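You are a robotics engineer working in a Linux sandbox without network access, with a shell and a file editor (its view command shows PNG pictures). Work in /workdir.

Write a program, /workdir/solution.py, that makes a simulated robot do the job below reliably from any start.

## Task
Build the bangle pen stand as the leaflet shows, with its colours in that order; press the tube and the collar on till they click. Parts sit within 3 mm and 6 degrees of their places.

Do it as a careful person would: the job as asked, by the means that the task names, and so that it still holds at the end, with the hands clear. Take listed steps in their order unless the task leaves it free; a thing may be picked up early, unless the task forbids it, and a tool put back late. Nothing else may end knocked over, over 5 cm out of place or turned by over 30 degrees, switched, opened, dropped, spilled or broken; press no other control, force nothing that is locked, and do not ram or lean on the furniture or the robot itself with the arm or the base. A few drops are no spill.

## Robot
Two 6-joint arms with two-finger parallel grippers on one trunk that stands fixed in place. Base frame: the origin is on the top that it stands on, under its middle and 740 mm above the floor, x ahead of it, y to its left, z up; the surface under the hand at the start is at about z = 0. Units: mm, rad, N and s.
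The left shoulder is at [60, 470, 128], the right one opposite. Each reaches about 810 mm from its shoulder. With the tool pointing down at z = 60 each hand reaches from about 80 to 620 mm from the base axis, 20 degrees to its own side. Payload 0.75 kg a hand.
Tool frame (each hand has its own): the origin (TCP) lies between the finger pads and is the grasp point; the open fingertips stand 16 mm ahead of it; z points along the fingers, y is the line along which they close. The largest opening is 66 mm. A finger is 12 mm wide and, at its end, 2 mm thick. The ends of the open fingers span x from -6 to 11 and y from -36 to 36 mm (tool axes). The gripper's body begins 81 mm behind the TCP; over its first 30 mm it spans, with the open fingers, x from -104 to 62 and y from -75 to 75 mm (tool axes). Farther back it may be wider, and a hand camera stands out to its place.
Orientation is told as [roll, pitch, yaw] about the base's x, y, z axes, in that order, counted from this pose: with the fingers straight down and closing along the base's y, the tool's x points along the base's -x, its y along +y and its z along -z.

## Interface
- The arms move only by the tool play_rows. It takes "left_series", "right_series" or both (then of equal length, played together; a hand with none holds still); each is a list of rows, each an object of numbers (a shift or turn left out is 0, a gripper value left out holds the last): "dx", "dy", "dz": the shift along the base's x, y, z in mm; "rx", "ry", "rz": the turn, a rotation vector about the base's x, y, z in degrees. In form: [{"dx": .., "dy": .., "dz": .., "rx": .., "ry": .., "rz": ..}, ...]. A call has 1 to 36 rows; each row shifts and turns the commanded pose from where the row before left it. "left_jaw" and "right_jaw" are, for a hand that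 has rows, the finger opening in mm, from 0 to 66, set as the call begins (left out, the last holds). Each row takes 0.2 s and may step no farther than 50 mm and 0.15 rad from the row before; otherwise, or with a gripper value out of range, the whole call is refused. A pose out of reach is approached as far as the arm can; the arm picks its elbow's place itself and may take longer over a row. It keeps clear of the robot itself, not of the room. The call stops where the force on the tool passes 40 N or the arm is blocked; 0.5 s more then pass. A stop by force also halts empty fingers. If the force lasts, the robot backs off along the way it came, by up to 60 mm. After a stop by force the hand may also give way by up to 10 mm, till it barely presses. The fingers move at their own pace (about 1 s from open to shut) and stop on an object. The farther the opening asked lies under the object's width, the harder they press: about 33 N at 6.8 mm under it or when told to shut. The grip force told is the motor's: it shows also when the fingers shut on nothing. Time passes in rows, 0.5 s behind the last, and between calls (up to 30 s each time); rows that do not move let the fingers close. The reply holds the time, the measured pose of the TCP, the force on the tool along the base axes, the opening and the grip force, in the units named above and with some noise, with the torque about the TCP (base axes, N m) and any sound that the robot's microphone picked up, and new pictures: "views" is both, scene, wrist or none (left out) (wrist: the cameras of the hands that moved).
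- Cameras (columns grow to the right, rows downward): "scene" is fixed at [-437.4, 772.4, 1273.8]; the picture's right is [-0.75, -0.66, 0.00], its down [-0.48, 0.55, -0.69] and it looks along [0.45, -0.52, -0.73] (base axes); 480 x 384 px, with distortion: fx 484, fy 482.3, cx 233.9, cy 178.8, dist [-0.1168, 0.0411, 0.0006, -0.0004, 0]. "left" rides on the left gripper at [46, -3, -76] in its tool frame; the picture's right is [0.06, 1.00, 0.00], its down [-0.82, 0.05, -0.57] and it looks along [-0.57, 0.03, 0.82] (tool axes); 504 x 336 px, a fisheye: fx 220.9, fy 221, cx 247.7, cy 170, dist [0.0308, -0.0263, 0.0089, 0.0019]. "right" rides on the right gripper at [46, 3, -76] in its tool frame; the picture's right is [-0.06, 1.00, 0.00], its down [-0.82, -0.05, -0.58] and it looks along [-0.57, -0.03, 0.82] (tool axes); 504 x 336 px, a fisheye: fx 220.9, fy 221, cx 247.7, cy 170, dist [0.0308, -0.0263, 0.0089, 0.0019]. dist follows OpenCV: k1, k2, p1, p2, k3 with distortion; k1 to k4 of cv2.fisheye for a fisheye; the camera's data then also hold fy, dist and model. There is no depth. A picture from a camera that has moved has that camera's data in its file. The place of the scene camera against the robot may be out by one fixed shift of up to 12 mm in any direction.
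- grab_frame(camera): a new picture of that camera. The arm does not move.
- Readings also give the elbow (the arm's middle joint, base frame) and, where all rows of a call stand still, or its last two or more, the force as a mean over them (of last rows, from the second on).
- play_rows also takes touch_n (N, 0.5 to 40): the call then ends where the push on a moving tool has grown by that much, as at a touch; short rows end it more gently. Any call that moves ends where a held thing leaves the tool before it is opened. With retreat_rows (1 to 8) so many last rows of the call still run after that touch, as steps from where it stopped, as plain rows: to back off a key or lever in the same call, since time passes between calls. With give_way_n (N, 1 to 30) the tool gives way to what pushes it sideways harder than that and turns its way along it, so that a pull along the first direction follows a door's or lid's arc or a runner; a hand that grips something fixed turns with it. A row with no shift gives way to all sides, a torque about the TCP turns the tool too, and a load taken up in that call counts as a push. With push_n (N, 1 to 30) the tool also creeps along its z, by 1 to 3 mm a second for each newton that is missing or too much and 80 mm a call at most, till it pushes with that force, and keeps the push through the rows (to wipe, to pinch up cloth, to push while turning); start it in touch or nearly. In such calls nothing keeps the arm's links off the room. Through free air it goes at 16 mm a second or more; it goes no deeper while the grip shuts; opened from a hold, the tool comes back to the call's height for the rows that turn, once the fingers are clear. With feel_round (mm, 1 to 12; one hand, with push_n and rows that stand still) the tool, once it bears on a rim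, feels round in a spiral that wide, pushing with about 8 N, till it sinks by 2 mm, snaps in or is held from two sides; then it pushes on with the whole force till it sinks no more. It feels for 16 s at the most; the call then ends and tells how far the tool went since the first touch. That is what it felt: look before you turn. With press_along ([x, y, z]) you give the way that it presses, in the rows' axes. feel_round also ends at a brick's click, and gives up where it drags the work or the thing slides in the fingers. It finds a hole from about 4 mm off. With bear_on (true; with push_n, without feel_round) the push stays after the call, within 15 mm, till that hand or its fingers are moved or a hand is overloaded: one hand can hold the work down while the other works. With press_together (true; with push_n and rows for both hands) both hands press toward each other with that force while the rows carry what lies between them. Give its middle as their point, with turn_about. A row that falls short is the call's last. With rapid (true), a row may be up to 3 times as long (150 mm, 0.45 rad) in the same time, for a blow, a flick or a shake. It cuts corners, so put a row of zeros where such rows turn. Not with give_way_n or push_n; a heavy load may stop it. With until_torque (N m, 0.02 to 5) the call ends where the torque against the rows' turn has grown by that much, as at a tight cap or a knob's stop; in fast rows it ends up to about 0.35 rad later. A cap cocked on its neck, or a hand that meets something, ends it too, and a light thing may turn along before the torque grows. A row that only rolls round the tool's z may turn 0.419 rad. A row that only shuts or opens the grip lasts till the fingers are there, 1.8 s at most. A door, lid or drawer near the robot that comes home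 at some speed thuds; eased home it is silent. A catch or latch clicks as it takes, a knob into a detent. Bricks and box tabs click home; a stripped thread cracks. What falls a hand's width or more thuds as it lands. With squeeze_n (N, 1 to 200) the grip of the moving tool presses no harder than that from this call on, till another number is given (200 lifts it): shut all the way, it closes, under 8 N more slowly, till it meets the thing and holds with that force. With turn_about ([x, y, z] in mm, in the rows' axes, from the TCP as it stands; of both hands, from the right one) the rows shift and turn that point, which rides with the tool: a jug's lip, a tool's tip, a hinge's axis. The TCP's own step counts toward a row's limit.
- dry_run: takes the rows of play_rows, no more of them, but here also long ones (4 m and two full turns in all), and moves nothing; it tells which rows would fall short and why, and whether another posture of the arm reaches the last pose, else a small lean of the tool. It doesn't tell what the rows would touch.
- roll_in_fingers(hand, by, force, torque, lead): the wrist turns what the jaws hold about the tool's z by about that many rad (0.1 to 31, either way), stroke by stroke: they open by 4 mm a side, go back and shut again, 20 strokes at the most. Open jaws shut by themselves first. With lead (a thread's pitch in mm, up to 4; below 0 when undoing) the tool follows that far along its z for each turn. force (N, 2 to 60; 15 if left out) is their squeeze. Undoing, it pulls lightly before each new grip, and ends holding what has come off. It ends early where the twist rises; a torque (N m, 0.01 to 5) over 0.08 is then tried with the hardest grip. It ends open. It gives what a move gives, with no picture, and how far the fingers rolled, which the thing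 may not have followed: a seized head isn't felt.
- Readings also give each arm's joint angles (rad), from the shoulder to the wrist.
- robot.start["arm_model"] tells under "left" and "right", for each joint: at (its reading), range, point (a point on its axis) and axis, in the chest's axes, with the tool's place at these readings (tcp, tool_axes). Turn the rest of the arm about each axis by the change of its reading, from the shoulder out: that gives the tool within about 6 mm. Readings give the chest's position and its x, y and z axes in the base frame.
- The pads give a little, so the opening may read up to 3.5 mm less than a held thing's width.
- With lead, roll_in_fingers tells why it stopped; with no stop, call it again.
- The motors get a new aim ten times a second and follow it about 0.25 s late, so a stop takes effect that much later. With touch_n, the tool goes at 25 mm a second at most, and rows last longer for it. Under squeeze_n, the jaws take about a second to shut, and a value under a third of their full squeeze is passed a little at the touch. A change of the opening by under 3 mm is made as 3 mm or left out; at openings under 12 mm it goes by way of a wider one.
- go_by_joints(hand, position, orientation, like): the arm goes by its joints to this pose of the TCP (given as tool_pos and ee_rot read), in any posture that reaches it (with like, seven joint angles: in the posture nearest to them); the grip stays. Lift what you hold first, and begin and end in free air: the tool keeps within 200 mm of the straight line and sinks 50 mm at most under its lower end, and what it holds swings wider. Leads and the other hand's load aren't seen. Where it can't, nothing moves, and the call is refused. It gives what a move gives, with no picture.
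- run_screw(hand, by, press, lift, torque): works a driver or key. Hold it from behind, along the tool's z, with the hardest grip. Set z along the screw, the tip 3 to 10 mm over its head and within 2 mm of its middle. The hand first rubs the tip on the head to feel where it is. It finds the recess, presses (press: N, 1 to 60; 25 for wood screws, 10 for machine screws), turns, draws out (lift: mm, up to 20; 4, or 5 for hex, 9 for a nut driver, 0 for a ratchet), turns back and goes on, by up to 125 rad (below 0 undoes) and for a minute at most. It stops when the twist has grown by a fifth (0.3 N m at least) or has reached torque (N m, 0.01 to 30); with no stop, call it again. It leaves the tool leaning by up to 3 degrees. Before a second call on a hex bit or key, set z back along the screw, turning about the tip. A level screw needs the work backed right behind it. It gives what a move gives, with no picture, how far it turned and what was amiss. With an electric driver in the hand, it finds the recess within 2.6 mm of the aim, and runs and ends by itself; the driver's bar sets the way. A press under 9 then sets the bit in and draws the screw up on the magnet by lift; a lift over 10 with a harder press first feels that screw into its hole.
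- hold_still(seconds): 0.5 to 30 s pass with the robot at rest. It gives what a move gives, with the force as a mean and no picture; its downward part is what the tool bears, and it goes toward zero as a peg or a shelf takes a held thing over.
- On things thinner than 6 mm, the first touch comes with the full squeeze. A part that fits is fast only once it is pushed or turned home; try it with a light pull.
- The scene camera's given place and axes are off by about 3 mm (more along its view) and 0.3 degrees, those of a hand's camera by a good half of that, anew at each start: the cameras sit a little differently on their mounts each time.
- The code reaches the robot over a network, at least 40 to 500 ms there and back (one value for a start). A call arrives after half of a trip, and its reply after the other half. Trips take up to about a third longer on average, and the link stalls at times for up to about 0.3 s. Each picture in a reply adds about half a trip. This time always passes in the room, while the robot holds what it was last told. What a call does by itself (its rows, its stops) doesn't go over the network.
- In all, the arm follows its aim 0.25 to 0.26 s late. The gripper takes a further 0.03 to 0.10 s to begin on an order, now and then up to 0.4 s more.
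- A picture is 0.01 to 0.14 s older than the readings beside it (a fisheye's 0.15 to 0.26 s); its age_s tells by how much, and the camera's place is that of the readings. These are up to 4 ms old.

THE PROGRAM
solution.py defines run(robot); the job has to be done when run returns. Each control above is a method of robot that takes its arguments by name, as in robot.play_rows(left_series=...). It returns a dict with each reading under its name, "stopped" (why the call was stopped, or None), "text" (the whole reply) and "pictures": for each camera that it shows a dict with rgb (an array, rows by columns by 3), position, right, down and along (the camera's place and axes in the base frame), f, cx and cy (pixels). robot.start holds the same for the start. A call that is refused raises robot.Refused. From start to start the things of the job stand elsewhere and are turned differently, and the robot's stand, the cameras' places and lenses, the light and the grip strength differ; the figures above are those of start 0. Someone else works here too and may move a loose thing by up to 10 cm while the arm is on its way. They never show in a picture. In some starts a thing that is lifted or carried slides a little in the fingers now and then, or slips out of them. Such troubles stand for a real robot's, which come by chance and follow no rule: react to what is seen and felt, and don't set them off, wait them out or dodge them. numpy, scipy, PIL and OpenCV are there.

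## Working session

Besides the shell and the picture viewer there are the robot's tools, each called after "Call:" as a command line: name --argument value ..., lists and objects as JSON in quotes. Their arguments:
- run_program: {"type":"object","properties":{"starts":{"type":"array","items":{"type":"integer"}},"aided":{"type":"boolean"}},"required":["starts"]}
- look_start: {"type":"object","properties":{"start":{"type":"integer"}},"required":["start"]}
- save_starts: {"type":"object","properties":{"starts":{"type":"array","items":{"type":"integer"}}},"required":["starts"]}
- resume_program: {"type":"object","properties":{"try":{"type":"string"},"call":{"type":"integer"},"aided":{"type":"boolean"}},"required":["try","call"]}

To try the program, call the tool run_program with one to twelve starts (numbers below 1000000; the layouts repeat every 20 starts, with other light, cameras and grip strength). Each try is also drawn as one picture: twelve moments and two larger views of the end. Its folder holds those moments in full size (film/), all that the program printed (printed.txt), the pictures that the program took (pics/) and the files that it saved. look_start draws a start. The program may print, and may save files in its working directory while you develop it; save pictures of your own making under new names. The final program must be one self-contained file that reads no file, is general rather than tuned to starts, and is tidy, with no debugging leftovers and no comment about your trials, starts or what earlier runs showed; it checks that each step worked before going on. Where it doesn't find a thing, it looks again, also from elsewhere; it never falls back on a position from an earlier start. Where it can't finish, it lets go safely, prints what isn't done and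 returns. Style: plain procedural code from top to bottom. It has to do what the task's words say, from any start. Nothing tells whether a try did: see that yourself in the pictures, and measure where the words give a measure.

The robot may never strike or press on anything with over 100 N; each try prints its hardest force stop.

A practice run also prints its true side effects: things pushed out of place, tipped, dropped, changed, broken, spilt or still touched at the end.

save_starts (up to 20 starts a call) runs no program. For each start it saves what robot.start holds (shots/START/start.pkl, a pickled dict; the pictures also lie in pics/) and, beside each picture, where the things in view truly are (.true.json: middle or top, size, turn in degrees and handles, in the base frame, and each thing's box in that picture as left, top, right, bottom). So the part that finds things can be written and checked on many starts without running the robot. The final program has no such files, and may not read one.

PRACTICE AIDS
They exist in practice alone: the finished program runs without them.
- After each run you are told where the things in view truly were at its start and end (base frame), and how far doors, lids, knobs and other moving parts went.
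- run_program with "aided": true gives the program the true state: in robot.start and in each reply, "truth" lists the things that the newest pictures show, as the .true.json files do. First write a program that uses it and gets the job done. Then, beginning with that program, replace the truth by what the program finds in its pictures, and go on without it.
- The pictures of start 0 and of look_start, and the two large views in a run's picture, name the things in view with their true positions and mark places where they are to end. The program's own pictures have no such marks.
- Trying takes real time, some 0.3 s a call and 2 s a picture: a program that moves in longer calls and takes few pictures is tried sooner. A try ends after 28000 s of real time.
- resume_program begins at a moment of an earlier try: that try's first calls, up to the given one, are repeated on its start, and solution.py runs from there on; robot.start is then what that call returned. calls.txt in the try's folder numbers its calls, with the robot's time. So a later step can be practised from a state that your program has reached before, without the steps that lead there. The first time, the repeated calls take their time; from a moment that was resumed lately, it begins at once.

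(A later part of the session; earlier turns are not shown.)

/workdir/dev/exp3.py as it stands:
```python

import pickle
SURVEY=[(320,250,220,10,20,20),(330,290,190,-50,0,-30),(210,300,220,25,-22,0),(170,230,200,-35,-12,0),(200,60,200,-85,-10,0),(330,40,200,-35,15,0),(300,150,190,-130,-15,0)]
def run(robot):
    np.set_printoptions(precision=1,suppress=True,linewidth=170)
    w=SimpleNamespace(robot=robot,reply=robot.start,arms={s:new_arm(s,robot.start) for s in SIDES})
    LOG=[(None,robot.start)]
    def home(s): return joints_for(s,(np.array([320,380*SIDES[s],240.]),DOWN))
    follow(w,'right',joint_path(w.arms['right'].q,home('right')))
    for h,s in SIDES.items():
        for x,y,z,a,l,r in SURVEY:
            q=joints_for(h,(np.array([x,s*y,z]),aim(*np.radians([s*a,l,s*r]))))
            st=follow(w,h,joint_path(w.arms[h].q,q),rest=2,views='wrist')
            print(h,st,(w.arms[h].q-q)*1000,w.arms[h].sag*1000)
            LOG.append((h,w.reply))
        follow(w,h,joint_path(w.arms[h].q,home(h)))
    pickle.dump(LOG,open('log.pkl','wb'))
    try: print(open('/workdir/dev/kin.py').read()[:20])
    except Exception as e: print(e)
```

Call:
run_program --starts '[100]' --aided true

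```text
start 100: the program ran to its end; ended at 77 s after 17 calls; force stops 0; side effects: none; picture: runs/006_start100/film.png
truly, at the start (base frame, mm): red silk bangle middle [323.0, 157.0, 20.0], turned -19.0 degrees; yellow silk bangle middle [174.0, -173.0, 14.0], turned -24.0 degrees; green silk bangle middle [438.0, -20.0, 20.0], turned 14.0 degrees; blue silk bangle middle [177.0, 63.0, 14.0], turned 64.0 degrees; pink silk bangle middle [280.0, -223.0, 20.0], turned -168.0 degrees; card divider middle [433.0, 65.0, 58.0], turned -107.0 degrees; card tube middle [424.0, 165.0, 37.0], turned 155.0 degrees; pearl collar middle [447.0, -120.0, 18.0], turned 36.0 degrees; round foot middle [303.0, 40.0, 25.0], turned -90.0 degrees; purple silk bangle middle [413.0, 240.0, 20.0], turned -90.0 degrees; cream work board middle [343.0, 40.0, 10.0], turned -90.0 degrees; pen stand leaflet middle [621.0, 24.0, 133.0], turned -86.0 degrees
truly, at the end (base frame, mm): red silk bangle middle [323.0, 157.0, 20.0], turned -19.0 degrees; yellow silk bangle middle [174.0, -173.0, 14.0], turned -24.0 degrees; green silk bangle middle [438.0, -20.0, 20.0], turned 14.0 degrees; blue silk bangle middle [177.0, 63.0, 14.0], turned 64.0 degrees; pink silk bangle middle [280.0, -223.0, 20.0], turned -168.0 degrees; card divider middle [433.0, 65.0, 58.0], turned -107.0 degrees; card tube middle [424.0, 165.0, 37.0], turned 155.0 degrees; pearl collar middle [447.0, -120.0, 18.0], turned 36.0 degrees; purple silk bangle middle [413.0, 240.0, 20.0], turned -90.0 degrees; round foot middle [303.0, 40.0, 25.0], turned -90.0 degrees; thin bangle middle [258.0, 720.0, 18.0], turned -90.0 degrees; cream work board middle [343.0, 40.0, 10.0], turned -90.0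 degrees; bangle rest middle [258.0, 720.0, 8.0], turned -90.0 degrees
left None [-3.4 -0.   3.3  7.2 -3.  -8. ] [-2.  12.  14.   4.3 -1.8 -4.8]
left None [  5.9  -1.   17.1 -13.   -6.3   9.2] [ 1.6 11.4 24.2 -3.5 -5.6  0.7]
left None [ -2.9  -1.6 -12.9   0.2   5.1  -7.7] [-0.2 10.4 16.5 -3.4 -2.6 -3.9]
left None [-0.1  4.  -2.9  2.5  1.6  4.7] [-0.2 12.8 14.7 -1.9 -1.6 -1.1]
left None [ 1.2  2.2 -2.6  0.5 -1.   0.8] [ 0.5 14.2 13.1 -1.6 -2.2 -0.6]
left None [-4.2 14.6 -2.8  0.4  7.7 -3.1] [-2.1 22.9 11.5 -1.4  2.4 -2.5]
left None [ 0.2 -3.3  2.9  0.8 -8.2  4.9] [-2.1 21.  13.2 -0.9 -2.5  0.4]
right None [-5.4 -2.5  2.3  8.8 -4.  -7.4] [-0.2 10.5  9.6  1.7  3.9 -0.3]
right None [ -4.1  -1.3  20.   -5.2 -11.1  -5. ] [-2.6  9.7 21.5 -1.4 -2.7 -3.4]
right None [  4.3  -3.5 -10.2  -3.7   1.    0.9] [-0.1  7.7 15.5 -3.7 -2.1 -2.8]
right None [-2.7 -1.1 -0.8  1.4 -0.4  1.4] [-1.7  7.  15.  -2.8 -2.4 -2. ]
right None [ 1.2  3.8  0.9  1.6 -2.8  0.3] [-1.   9.3 15.5 -1.9 -4.1 -1.8]
right None [ 0.1 13.8 -6.1  1.5 14.6 -2.5] [-0.9 17.6 11.9 -0.9  4.7 -3.3]
right None [  2.4  -3.1   5.7  -1.3 -11.    2.9] [-0.9 15.7 15.3 -1.7 -1.9 -1.5]
import numpy as np
f
```

```bash
cd /workdir; sed -i '/print(/d; /except Exception/d' dev/exp3.py; cat src/p0_head.py src/p1_camera.py src/p4_motion.py dev/exp3.py > solution.py; tail -5 solution.py
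```

```text
            q=joints_for(h,(np.array([x,s*y,z]),aim(*np.radians([s*a,l,s*r]))))
            st=follow(w,h,joint_path(w.arms[h].q,q),rest=2,views='wrist')
            LOG.append((h,w.reply))
        follow(w,h,joint_path(w.arms[h].q,home(h)))
    pickle.dump(LOG,open('log.pkl','wb'))
```

Call:
run_program --starts '[101,102,103,104,105,106,107,108,109,110,111,112]' --aided true

```text
start 101: the program ran to its end; ended at 85 s after 17 calls; force stops 0; side effects: none; picture: runs/007_start101/film.png
truly, at the start (base frame, mm): red silk bangle middle [203.0, 260.0, 20.0], turned -90.0 degrees; yellow silk bangle middle [71.0, -105.0, 8.0], turned -178.0 degrees; green silk bangle middle [307.0, -31.0, 20.0], turned -178.0 degrees; blue silk bangle middle [93.0, 134.0, 16.0], turned 162.0 degrees; pink silk bangle middle [99.0, -222.0, 16.0], turned -87.0 degrees; card divider middle [245.0, 156.0, 58.0], turned -101.0 degrees; card tube middle [356.0, 111.0, 37.0], turned 91.0 degrees; pearl collar middle [345.0, -175.0, 18.0], turned -105.0 degrees; purple silk bangle middle [313.0, 240.0, 20.0], turned -90.0 degrees; pen stand leaflet middle [529.0, 29.0, 133.0], turned -92.0 degrees; cream work board middle [243.0, 40.0, 10.0], turned -90.0 degrees; round foot middle [203.0, 40.0, 25.0], turned -90.0 degrees
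truly, at the end (base frame, mm): red silk bangle middle [203.0, 260.0, 20.0], turned -90.0 degrees; yellow silk bangle middle [71.0, -105.0, 8.0], turned -178.0 degrees; green silk bangle middle [307.0, -31.0, 20.0], turned -178.0 degrees; blue silk bangle middle [93.0, 134.0, 16.0], turned 162.0 degrees; pink silk bangle middle [99.0, -222.0, 16.0], turned -87.0 degrees; card divider middle [245.0, 156.0, 58.0], turned -101.0 degrees; card tube middle [356.0, 111.0, 37.0], turned 91.0 degrees; pearl collar middle [345.0, -175.0, 18.0], turned -105.0 degrees; purple silk bangle middle [313.0, 240.0, 20.0], turned -90.0 degrees; cream work board middle [243.0, 40.0, 10.0], turned -90.0 degrees; round foot middle [203.0, 40.0, 25.0], turned -90.0 degrees; pen stand leaflet middle [529.0, 29.0, 133.0], turned -92.0 degrees

start 102: the program ran to its end; ended at 79 s after 17 calls; force stops 0; side effects: none; picture: runs/007_start102/film.png
truly, at the start (base frame, mm): red silk bangle middle [303.0, 260.0, 20.0], turned -90.0 degrees; yellow silk bangle middle [174.0, -63.0, 8.0], turned -102.0 degrees; green silk bangle middle [333.0, -53.0, 20.0], turned -89.0 degrees; blue silk bangle middle [184.0, 223.0, 15.0], turned -54.0 degrees; pink silk bangle middle [223.0, -250.0, 15.0], turned -45.0 degrees; card divider middle [408.0, 10.0, 58.0], turned -97.0 degrees; card tube middle [460.0, 120.0, 37.0], turned -162.0 degrees; pearl collar middle [330.0, -155.0, 18.0], turned 13.0 degrees; purple silk bangle middle [413.0, 240.0, 20.0], turned -90.0 degrees; round foot middle [303.0, 40.0, 25.0], turned -90.0 degrees; cream work board middle [343.0, 40.0, 10.0], turned -90.0 degrees; pen stand leaflet middle [614.0, 4.0, 133.0], turned -89.0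 degrees
truly, at the end (base frame, mm): red silk bangle middle [303.0, 260.0, 20.0], turned -90.0 degrees; yellow silk bangle middle [174.0, -63.0, 8.0], turned -102.0 degrees; green silk bangle middle [333.0, -53.0, 20.0], turned -89.0 degrees; blue silk bangle middle [184.0, 223.0, 15.0], turned -54.0 degrees; pink silk bangle middle [223.0, -250.0, 15.0], turned -45.0 degrees; card divider middle [408.0, 10.0, 58.0], turned -97.0 degrees; card tube middle [460.0, 120.0, 37.0], turned -162.0 degrees; pearl collar middle [330.0, -155.0, 18.0], turned 13.0 degrees; purple silk bangle middle [413.0, 240.0, 20.0], turned -90.0 degrees; round foot middle [303.0, 40.0, 25.0], turned -90.0 degrees; cream work board middle [343.0, 40.0, 10.0], turned -90.0 degrees

start 103: the program ran to its end; ended at 85 s after 17 calls; force stops 0; side effects: none; picture: runs/007_start103/film.png
truly, at the start (base frame, mm): red silk bangle middle [303.0, 160.0, 20.0], turned -90.0 degrees; yellow silk bangle middle [170.0, -228.0, 8.0], turned 139.0 degrees; green silk bangle middle [353.0, -205.0, 20.0], turned -90.0 degrees; blue silk bangle middle [218.0, 84.0, 20.0], turned 16.0 degrees; pink silk bangle middle [175.0, -28.0, 14.0], turned -40.0 degrees; card divider middle [444.0, -39.0, 58.0], turned -100.0 degrees; card tube middle [373.0, 37.0, 37.0], turned 170.0 degrees; pearl collar middle [463.0, -237.0, 18.0], turned 116.0 degrees; round foot middle [303.0, -60.0, 25.0], turned -90.0 degrees; purple silk bangle middle [413.0, 140.0, 20.0], turned -90.0 degrees; cream work board middle [343.0, -60.0, 10.0], turned -90.0 degrees; pen stand leaflet middle [620.0, -163.0, 133.0], turned -92.0 degrees
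truly, at the end (base frame, mm): red silk bangle middle [303.0, 160.0, 20.0], turned -90.0 degrees; yellow silk bangle middle [170.0, -228.0, 8.0], turned 139.0 degrees; green silk bangle middle [353.0, -205.0, 20.0], turned -90.0 degrees; blue silk bangle middle [218.0, 84.0, 20.0], turned 16.0 degrees; pink silk bangle middle [175.0, -28.0, 14.0], turned -40.0 degrees; card divider middle [444.0, -39.0, 58.0], turned -100.0 degrees; card tube middle [373.0, 37.0, 37.0], turned 170.0 degrees; pearl collar middle [463.0, -237.0, 18.0], turned 116.0 degrees; thin bangle middle [356.0, 620.0, 18.0], turned -90.0 degrees; thin bangle middle [258.0, 620.0, 18.0], turned -90.0 degrees; purple silk bangle middle [413.0, 140.0, 20.0], turned -90.0 degrees; bangle rest middle [258.0, 620.0, 8.0], turned -90.0 degrees; thin bangle middle [160.0, 620.0, 18.0], turned -90.0 degrees; round foot middle [303.0, -60.0, 25.0], turned -90.0 degrees; cream work board middle [343.0, -60.0, 10.0], turned -90.0 degrees; pen stand leaflet middle [620.0, -163.0, 133.0], turned -92.0 degrees

start 104: the program ran to its end; ended at 82 s after 17 calls; force stops 0; side effects: none; picture: runs/007_start104/film.png
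truly, at the start (base frame, mm): red silk bangle middle [313.0, 126.0, 20.0], turned 4.0 degrees; yellow silk bangle middle [90.0, 80.0, 16.0], turned 171.0 degrees; green silk bangle middle [277.0, -62.0, 20.0], turned -154.0 degrees; blue silk bangle middle [116.0, -81.0, 20.0], turned 24.0 degrees; pink silk bangle middle [123.0, -244.0, 16.0], turned -70.0 degrees; card divider middle [376.0, -86.0, 58.0], turned 179.0 degrees; card tube middle [214.0, 182.0, 37.0], turned -118.0 degrees; pearl collar middle [232.0, -183.0, 18.0], turned -164.0 degrees; purple silk bangle middle [313.0, 240.0, 20.0], turned -90.0 degrees; pen stand leaflet middle [523.0, 20.0, 133.0], turned -87.0 degrees; cream work board middle [243.0, 40.0, 10.0], turned -90.0 degrees; round foot middle [203.0, 40.0, 25.0], turned -90.0 degrees
truly, at the end (base frame, mm): red silk bangle middle [313.0, 126.0, 20.0], turned 4.0 degrees; yellow silk bangle middle [90.0, 80.0, 16.0], turned 171.0 degrees; green silk bangle middle [277.0, -62.0, 20.0], turned -154.0 degrees; blue silk bangle middle [116.0, -81.0, 20.0], turned 24.0 degrees; pink silk bangle middle [123.0, -244.0, 16.0], turned -70.0 degrees; card divider middle [376.0, -86.0, 58.0], turned 179.0 degrees; card tube middle [214.0, 182.0, 37.0], turned -118.0 degrees; pearl collar middle [232.0, -183.0, 18.0], turned -164.0 degrees; purple silk bangle middle [313.0, 240.0, 20.0], turned -90.0 degrees; thin bangle middle [256.0, 720.0, 18.0], turned -90.0 degrees; cream work board middle [243.0, 40.0, 10.0], turned -90.0 degrees; round foot middle [203.0, 40.0, 25.0], turned -90.0 degrees; thin bangle middle [158.0, 720.0, 18.0], turned -90.0 degrees; bangle rest middle [158.0, 720.0, 8.0], turned -90.0 degrees; pen stand leaflet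 middle [523.0, 20.0, 133.0], turned -87.0 degrees

start 105: the program ran to its end; ended at 79 s after 17 calls; force stops 0; side effects: none; picture: runs/007_start105/film.png
truly, at the start (base frame, mm): red silk bangle middle [252.0, 158.0, 20.0], turned -15.0 degrees; yellow silk bangle middle [131.0, -29.0, 14.0], turned 29.0 degrees; green silk bangle middle [275.0, -136.0, 20.0], turned -109.0 degrees; blue silk bangle middle [154.0, 136.0, 20.0], turned 10.0 degrees; pink silk bangle middle [125.0, -172.0, 14.0], turned -100.0 degrees; card divider middle [430.0, 161.0, 58.0], turned 177.0 degrees; card tube middle [414.0, -12.0, 37.0], turned -160.0 degrees; pearl collar middle [403.0, -179.0, 18.0], turned 35.0 degrees; round foot middle [253.0, -10.0, 25.0], turned -90.0 degrees; cream work board middle [293.0, -10.0, 10.0], turned -90.0 degrees; purple silk bangle middle [363.0, 190.0, 20.0], turned -90.0 degrees; pen stand leaflet middle [573.0, -105.0, 133.0], turned -89.0 degrees
truly, at the end (base frame, mm): red silk bangle middle [252.0, 158.0, 20.0], turned -15.0 degrees; yellow silk bangle middle [131.0, -29.0, 14.0], turned 29.0 degrees; green silk bangle middle [275.0, -136.0, 20.0], turned -109.0 degrees; blue silk bangle middle [154.0, 136.0, 20.0], turned 10.0 degrees; pink silk bangle middle [125.0, -172.0, 14.0], turned -100.0 degrees; card divider middle [430.0, 161.0, 58.0], turned 177.0 degrees; card tube middle [414.0, -12.0, 37.0], turned -160.0 degrees; pearl collar middle [403.0, -179.0, 18.0], turned 35.0 degrees; purple silk bangle middle [363.0, 190.0, 20.0], turned -90.0 degrees; thin bangle middle [306.0, 670.0, 18.0], turned -90.0 degrees; thin bangle middle [208.0, 670.0, 18.0], turned -90.0 degrees; bangle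 rest middle [208.0, 670.0, 8.0], turned -90.0 degrees; pen stand leaflet middle [573.0, -105.0, 133.0], turned -89.0 degrees; round foot middle [253.0, -10.0, 25.0], turned -90.0 degrees; cream work board middle [293.0, -10.0, 10.0], turned -90.0 degrees

start 106: the program ran to its end; ended at 80 s after 17 calls; force stops 0; side effects: none; picture: runs/007_start106/film.png
truly, at the start (base frame, mm): red silk bangle middle [423.0, 139.0, 20.0], turned 129.0 degrees; yellow silk bangle middle [231.0, 161.0, 20.0], turned -13.0 degrees; green silk bangle middle [353.0, -105.0, 20.0], turned -90.0 degrees; blue silk bangle middle [173.0, -151.0, 13.0], turned -25.0 degrees; pink silk bangle middle [194.0, 26.0, 17.0], turned -38.0 degrees; card divider middle [447.0, -68.0, 58.0], turned 87.0 degrees; card tube middle [468.0, 30.0, 37.0], turned 150.0 degrees; pearl collar middle [461.0, -154.0, 18.0], turned 104.0 degrees; round foot middle [303.0, 40.0, 25.0], turned -90.0 degrees; purple silk bangle middle [413.0, 240.0, 20.0], turned -90.0 degrees; cream work board middle [343.0, 40.0, 10.0], turned -90.0 degrees; pen stand leaflet middle [630.0, 42.0, 133.0], turned -89.0 degrees
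truly, at the end (base frame, mm): red silk bangle middle [423.0, 139.0, 20.0], turned 129.0 degrees; yellow silk bangle middle [231.0, 161.0, 20.0], turned -13.0 degrees; green silk bangle middle [353.0, -105.0, 20.0], turned -90.0 degrees; blue silk bangle middle [173.0, -151.0, 13.0], turned -25.0 degrees; pink silk bangle middle [194.0, 26.0, 17.0], turned -38.0 degrees; card divider middle [447.0, -68.0, 58.0], turned 87.0 degrees; card tube middle [468.0, 30.0, 37.0], turned 150.0 degrees; pearl collar middle [461.0, -154.0, 18.0], turned 104.0 degrees; purple silk bangle middle [413.0, 240.0, 20.0], turned -90.0 degrees; round foot middle [303.0, 40.0, 25.0], turned -90.0 degrees; cream work board middle [343.0, 40.0, 10.0], turned -90.0 degrees; thin bangle middle [356.0, 720.0, 18.0], turned -90.0 degrees; thin bangle middle [258.0, 720.0, 18.0], turned -90.0 degrees; bangle rest middle [258.0, 720.0, 8.0], turned -90.0 degrees; thin bangle middle [160.0, 720.0, 18.0], turned -90.0 degrees

start 107: the program ran to its end; ended at 83 s after 17 calls; force stops 0; side effects: none; picture: runs/007_start107/film.png
truly, at the start (base frame, mm): red silk bangle middle [323.0, 149.0, 20.0], turned -14.0 degrees; yellow silk bangle middle [230.0, -181.0, 20.0], turned -172.0 degrees; green silk bangle middle [467.0, -191.0, 20.0], turned -75.0 degrees; blue silk bangle middle [208.0, 63.0, 20.0], turned -132.0 degrees; pink silk bangle middle [211.0, -295.0, 20.0], turned -28.0 degrees; card divider middle [403.0, -94.0, 58.0], turned 2.0 degrees; card tube middle [420.0, 7.0, 37.0], turned -172.0 degrees; pearl collar middle [456.0, -284.0, 18.0], turned 97.0 degrees; purple silk bangle middle [413.0, 140.0, 20.0], turned -90.0 degrees; round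 foot middle [303.0, -60.0, 25.0], turned -90.0 degrees; cream work board middle [343.0, -60.0, 10.0], turned -90.0 degrees; pen stand leaflet middle [614.0, -142.0, 133.0], turned -90.0 degrees
truly, at the end (base frame, mm): red silk bangle middle [323.0, 149.0, 20.0], turned -14.0 degrees; yellow silk bangle middle [230.0, -181.0, 20.0], turned -172.0 degrees; green silk bangle middle [467.0, -191.0, 20.0], turned -75.0 degrees; blue silk bangle middle [208.0, 63.0, 20.0], turned -132.0 degrees; pink silk bangle middle [211.0, -295.0, 20.0], turned -28.0 degrees; card divider middle [403.0, -94.0, 58.0], turned 2.0 degrees; card tube middle [420.0, 7.0, 37.0], turned -172.0 degrees; pearl collar middle [456.0, -284.0, 18.0], turned 97.0 degrees; thin bangle middle [356.0, 620.0, 18.0], turned -90.0 degrees; thin bangle middle [258.0, 620.0, 18.0], turned -90.0 degrees; bangle rest middle [258.0, 620.0, 8.0], turned -90.0 degrees; purple silk bangle middle [413.0, 140.0, 20.0], turned -90.0 degrees; thin bangle middle [160.0, 620.0, 18.0], turned -90.0 degrees; round foot middle [303.0, -60.0, 25.0], turned -90.0 degrees; cream work board middle [343.0, -60.0, 10.0], turned -90.0 degrees; pen stand leaflet middle [614.0, -142.0, 133.0], turned -90.0 degrees

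start 108: the program ran to its end; ended at 79 s after 17 calls; force stops 0; side effects: none; picture: runs/007_start108/film.png
truly, at the start (base frame, mm): red silk bangle middle [285.0, 227.0, 20.0], turned -171.0 degrees; yellow silk bangle middle [117.0, -67.0, 8.0], turned -80.0 degrees; green silk bangle middle [288.0, -69.0, 20.0], turned -6.0 degrees; blue silk bangle middle [136.0, 24.0, 15.0], turned -116.0 degrees; pink silk bangle middle [153.0, -232.0, 15.0], turned -177.0 degrees; card divider middle [373.0, 53.0, 58.0], turned -145.0 degrees; card tube middle [327.0, 137.0, 37.0], turned 141.0 degrees; pearl collar middle [268.0, -173.0, 18.0], turned 144.0 degrees; purple silk bangle middle [363.0, 240.0, 20.0], turned -90.0 degrees; round foot middle [253.0, 40.0, 25.0], turned -90.0 degrees; cream work board middle [293.0, 40.0, 10.0], turned -90.0 degrees; pen stand leaflet middle [564.0, 67.0, 133.0], turned -92.0 degrees
truly, at the end (base frame, mm): red silk bangle middle [285.0, 227.0, 20.0], turned -171.0 degrees; yellow silk bangle middle [117.0, -67.0, 8.0], turned -80.0 degrees; green silk bangle middle [288.0, -69.0, 20.0], turned -6.0 degrees; blue silk bangle middle [136.0, 24.0, 15.0], turned -116.0 degrees; pink silk bangle middle [153.0, -232.0, 15.0], turned -177.0 degrees; card divider middle [373.0, 53.0, 58.0], turned -145.0 degrees; card tube middle [327.0, 137.0, 37.0], turned 141.0 degrees; pearl collar middle [268.0, -173.0, 18.0], turned 144.0 degrees; purple silk bangle middle [363.0, 240.0, 20.0], turned -90.0 degrees; round foot middle [253.0, 40.0, 25.0], turned -90.0 degrees; cream work board middle [293.0, 40.0, 10.0], turned -90.0 degrees; thin bangle middle [208.0, 720.0, 18.0], turned -90.0 degrees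; pen stand leaflet middle [564.0, 67.0, 133.0], turned -92.0 degrees; bangle rest middle [208.0, 720.0, 8.0], turned -90.0 degrees

start 109: the program ran to its end; ended at 78 s after 17 calls; force stops 0; side effects: none; picture: runs/007_start109/film.png
truly, at the start (base frame, mm): red silk bangle middle [260.0, 226.0, 20.0], turned 93.0 degrees; yellow silk bangle middle [140.0, -23.0, 16.0], turned -118.0 degrees; green silk bangle middle [250.0, -70.0, 20.0], turned 105.0 degrees; blue silk bangle middle [164.0, 304.0, 17.0], turned 123.0 degrees; pink silk bangle middle [208.0, -246.0, 18.0], turned 39.0 degrees; card divider middle [279.0, 135.0, 58.0], turned 103.0 degrees; card tube middle [388.0, 113.0, 37.0], turned 166.0 degrees; pearl collar middle [404.0, -10.0, 18.0], turned 178.0 degrees; purple silk bangle middle [363.0, 240.0, 20.0], turned -90.0 degrees; round foot middle [253.0, 40.0, 25.0], turned -90.0 degrees; cream work board middle [293.0, 40.0, 10.0], turned -90.0 degrees; pen stand leaflet middle [572.0, 81.0, 133.0], turned -88.0 degrees
truly, at the end (base frame, mm): red silk bangle middle [260.0, 226.0, 20.0], turned 93.0 degrees; yellow silk bangle middle [140.0, -23.0, 16.0], turned -118.0 degrees; green silk bangle middle [250.0, -70.0, 20.0], turned 105.0 degrees; blue silk bangle middle [164.0, 304.0, 17.0], turned 123.0 degrees; pink silk bangle middle [208.0, -246.0, 18.0], turned 39.0 degrees; card divider middle [279.0, 135.0, 58.0], turned 103.0 degrees; card tube middle [388.0, 113.0, 37.0], turned 166.0 degrees; pearl collar middle [404.0, -10.0, 18.0], turned 178.0 degrees; purple silk bangle middle [363.0, 240.0, 20.0], turned -90.0 degrees; round foot middle [253.0, 40.0, 25.0], turned -90.0 degrees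; cream work board middle [293.0, 40.0, 10.0], turned -90.0 degrees; pen stand leaflet middle [572.0, 81.0, 133.0], turned -88.0 degrees

start 110: the program ran to its end; ended at 80 s after 17 calls; force stops 0; side effects: none; picture: runs/007_start110/film.png
truly, at the start (base frame, mm): red silk bangle middle [319.0, 163.0, 20.0], turned -153.0 degrees; yellow silk bangle middle [198.0, -253.0, 18.0], turned -119.0 degrees; green silk bangle middle [353.0, -205.0, 20.0], turned -90.0 degrees; blue silk bangle middle [187.0, 82.0, 15.0], turned 132.0 degrees; pink silk bangle middle [283.0, -280.0, 20.0], turned -90.0 degrees; card divider middle [400.0, -106.0, 58.0], turned 62.0 degrees; card tube middle [388.0, 61.0, 37.0], turned -157.0 degrees; pearl collar middle [432.0, -219.0, 18.0], turned 169.0 degrees; purple silk bangle middle [413.0, 140.0, 20.0], turned -90.0 degrees; round foot middle [303.0, -60.0, 25.0], turned -90.0 degrees; cream work board middle [343.0, -60.0, 10.0], turned -90.0 degrees; pen stand leaflet middle [616.0, -85.0, 133.0], turned -91.0 degrees
truly, at the end (base frame, mm): red silk bangle middle [319.0, 163.0, 20.0], turned -153.0 degrees; yellow silk bangle middle [198.0, -253.0, 18.0], turned -119.0 degrees; green silk bangle middle [353.0, -205.0, 20.0], turned -90.0 degrees; blue silk bangle middle [187.0, 82.0, 15.0], turned 132.0 degrees; pink silk bangle middle [283.0, -280.0, 20.0], turned -90.0 degrees; card divider middle [400.0, -106.0, 58.0], turned 62.0 degrees; card tube middle [388.0, 61.0, 37.0], turned -157.0 degrees; pearl collar middle [432.0, -219.0, 18.0], turned 169.0 degrees; thin bangle middle [356.0, 620.0, 18.0], turned -90.0 degrees; thin bangle middle [258.0, 620.0, 18.0], turned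 -90.0 degrees; bangle rest middle [258.0, 620.0, 8.0], turned -90.0 degrees; purple silk bangle middle [413.0, 140.0, 20.0], turned -90.0 degrees; thin bangle middle [160.0, 620.0, 18.0], turned -90.0 degrees; round foot middle [303.0, -60.0, 25.0], turned -90.0 degrees; cream work board middle [343.0, -60.0, 10.0], turned -90.0 degrees; tight pompom middle [388.0, 725.0, 17.0], turned -90.0 degrees

start 111: the program ran to its end; ended at 82 s after 17 calls; force stops 0; side effects: none; picture: runs/007_start111/film.png
truly, at the start (base frame, mm): red silk bangle middle [331.0, 153.0, 20.0], turned 94.0 degrees; yellow silk bangle middle [174.0, -202.0, 14.0], turned 159.0 degrees; green silk bangle middle [353.0, -155.0, 20.0], turned -90.0 degrees; blue silk bangle middle [196.0, 183.0, 17.0], turned 36.0 degrees; pink silk bangle middle [268.0, -189.0, 20.0], turned -77.0 degrees; card divider middle [418.0, -24.0, 58.0], turned -33.0 degrees; card tube middle [471.0, 60.0, 37.0], turned -24.0 degrees; pearl collar middle [439.0, -195.0, 18.0], turned -73.0 degrees; purple silk bangle middle [413.0, 190.0, 20.0], turned -90.0 degrees; round foot middle [303.0, -10.0, 25.0], turned -90.0 degrees; cream work board middle [343.0, -10.0, 10.0], turned -90.0 degrees; pen stand leaflet middle [622.0, -27.0, 133.0], turned -89.0 degrees
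truly, at the end (base frame, mm): red silk bangle middle [331.0, 153.0, 20.0], turned 94.0 degrees; yellow silk bangle middle [174.0, -202.0, 14.0], turned 159.0 degrees; green silk bangle middle [353.0, -155.0, 20.0], turned -90.0 degrees; blue silk bangle middle [196.0, 183.0, 17.0], turned 36.0 degrees; pink silk bangle middle [268.0, -189.0, 20.0], turned -77.0 degrees; card divider middle [418.0, -24.0, 58.0], turned -33.0 degrees; card tube middle [471.0, 60.0, 37.0], turned -24.0 degrees; pearl collar middle [439.0, -195.0, 18.0], turned -73.0 degrees; purple silk bangle middle [413.0, 190.0, 20.0], turned -90.0 degrees; thin bangle middle [356.0, 670.0, 18.0], turned -90.0 degrees; thin bangle middle [258.0, 670.0, 18.0], turned -90.0 degrees; bangle rest middle [258.0, 670.0, 8.0], turned -90.0 degrees; thin bangle middle [160.0, 670.0, 18.0], turned -90.0 degrees; round foot middle [303.0, -10.0, 25.0], turned -90.0 degrees; cream work board middle [343.0, -10.0, 10.0], turned -90.0 degrees

start 112: the program ran to its end; ended at 83 s after 17 calls; force stops 0; side effects: none; picture: runs/007_start112/film.png
truly, at the start (base frame, mm): red silk bangle middle [303.0, 260.0, 20.0], turned -90.0 degrees; yellow silk bangle middle [169.0, 7.0, 8.0], turned -168.0 degrees; green silk bangle middle [317.0, -80.0, 20.0], turned -89.0 degrees; blue silk bangle middle [198.0, 121.0, 18.0], turned 100.0 degrees; pink silk bangle middle [190.0, -155.0, 16.0], turned 140.0 degrees; card divider middle [333.0, 151.0, 58.0], turned 125.0 degrees; card tube middle [468.0, 165.0, 37.0], turned -162.0 degrees; pearl collar middle [461.0, -123.0, 18.0], turned -19.0 degrees; purple silk bangle middle [413.0, 240.0, 20.0], turned -90.0 degrees; round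 foot middle [303.0, 40.0, 25.0], turned -90.0 degrees; cream work board middle [343.0, 40.0, 10.0], turned -90.0 degrees; pen stand leaflet middle [623.0, 68.0, 133.0], turned -93.0 degrees
truly, at the end (base frame, mm): red silk bangle middle [303.0, 260.0, 20.0], turned -90.0 degrees; yellow silk bangle middle [169.0, 7.0, 8.0], turned -168.0 degrees; green silk bangle middle [317.0, -80.0, 20.0], turned -89.0 degrees; blue silk bangle middle [198.0, 121.0, 18.0], turned 100.0 degrees; pink silk bangle middle [190.0, -155.0, 16.0], turned 140.0 degrees; card divider middle [333.0, 151.0, 58.0], turned 125.0 degrees; card tube middle [468.0, 165.0, 37.0], turned -162.0 degrees; pearl collar middle [461.0, -123.0, 18.0], turned -19.0 degrees; purple silk bangle middle [413.0, 240.0, 20.0], turned -90.0 degrees; round foot middle [303.0, 40.0, 25.0], turned -90.0 degrees; thin bangle middle [356.0, 720.0, 18.0], turned -90.0 degrees; thin bangle middle [258.0, 720.0, 18.0], turned -90.0 degrees; cream work board middle [343.0, 40.0, 10.0], turned -90.0 degrees; bangle rest middle [258.0, 720.0, 8.0], turned -90.0 degrees; thin bangle middle [160.0, 720.0, 18.0], turned -90.0 degrees
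```

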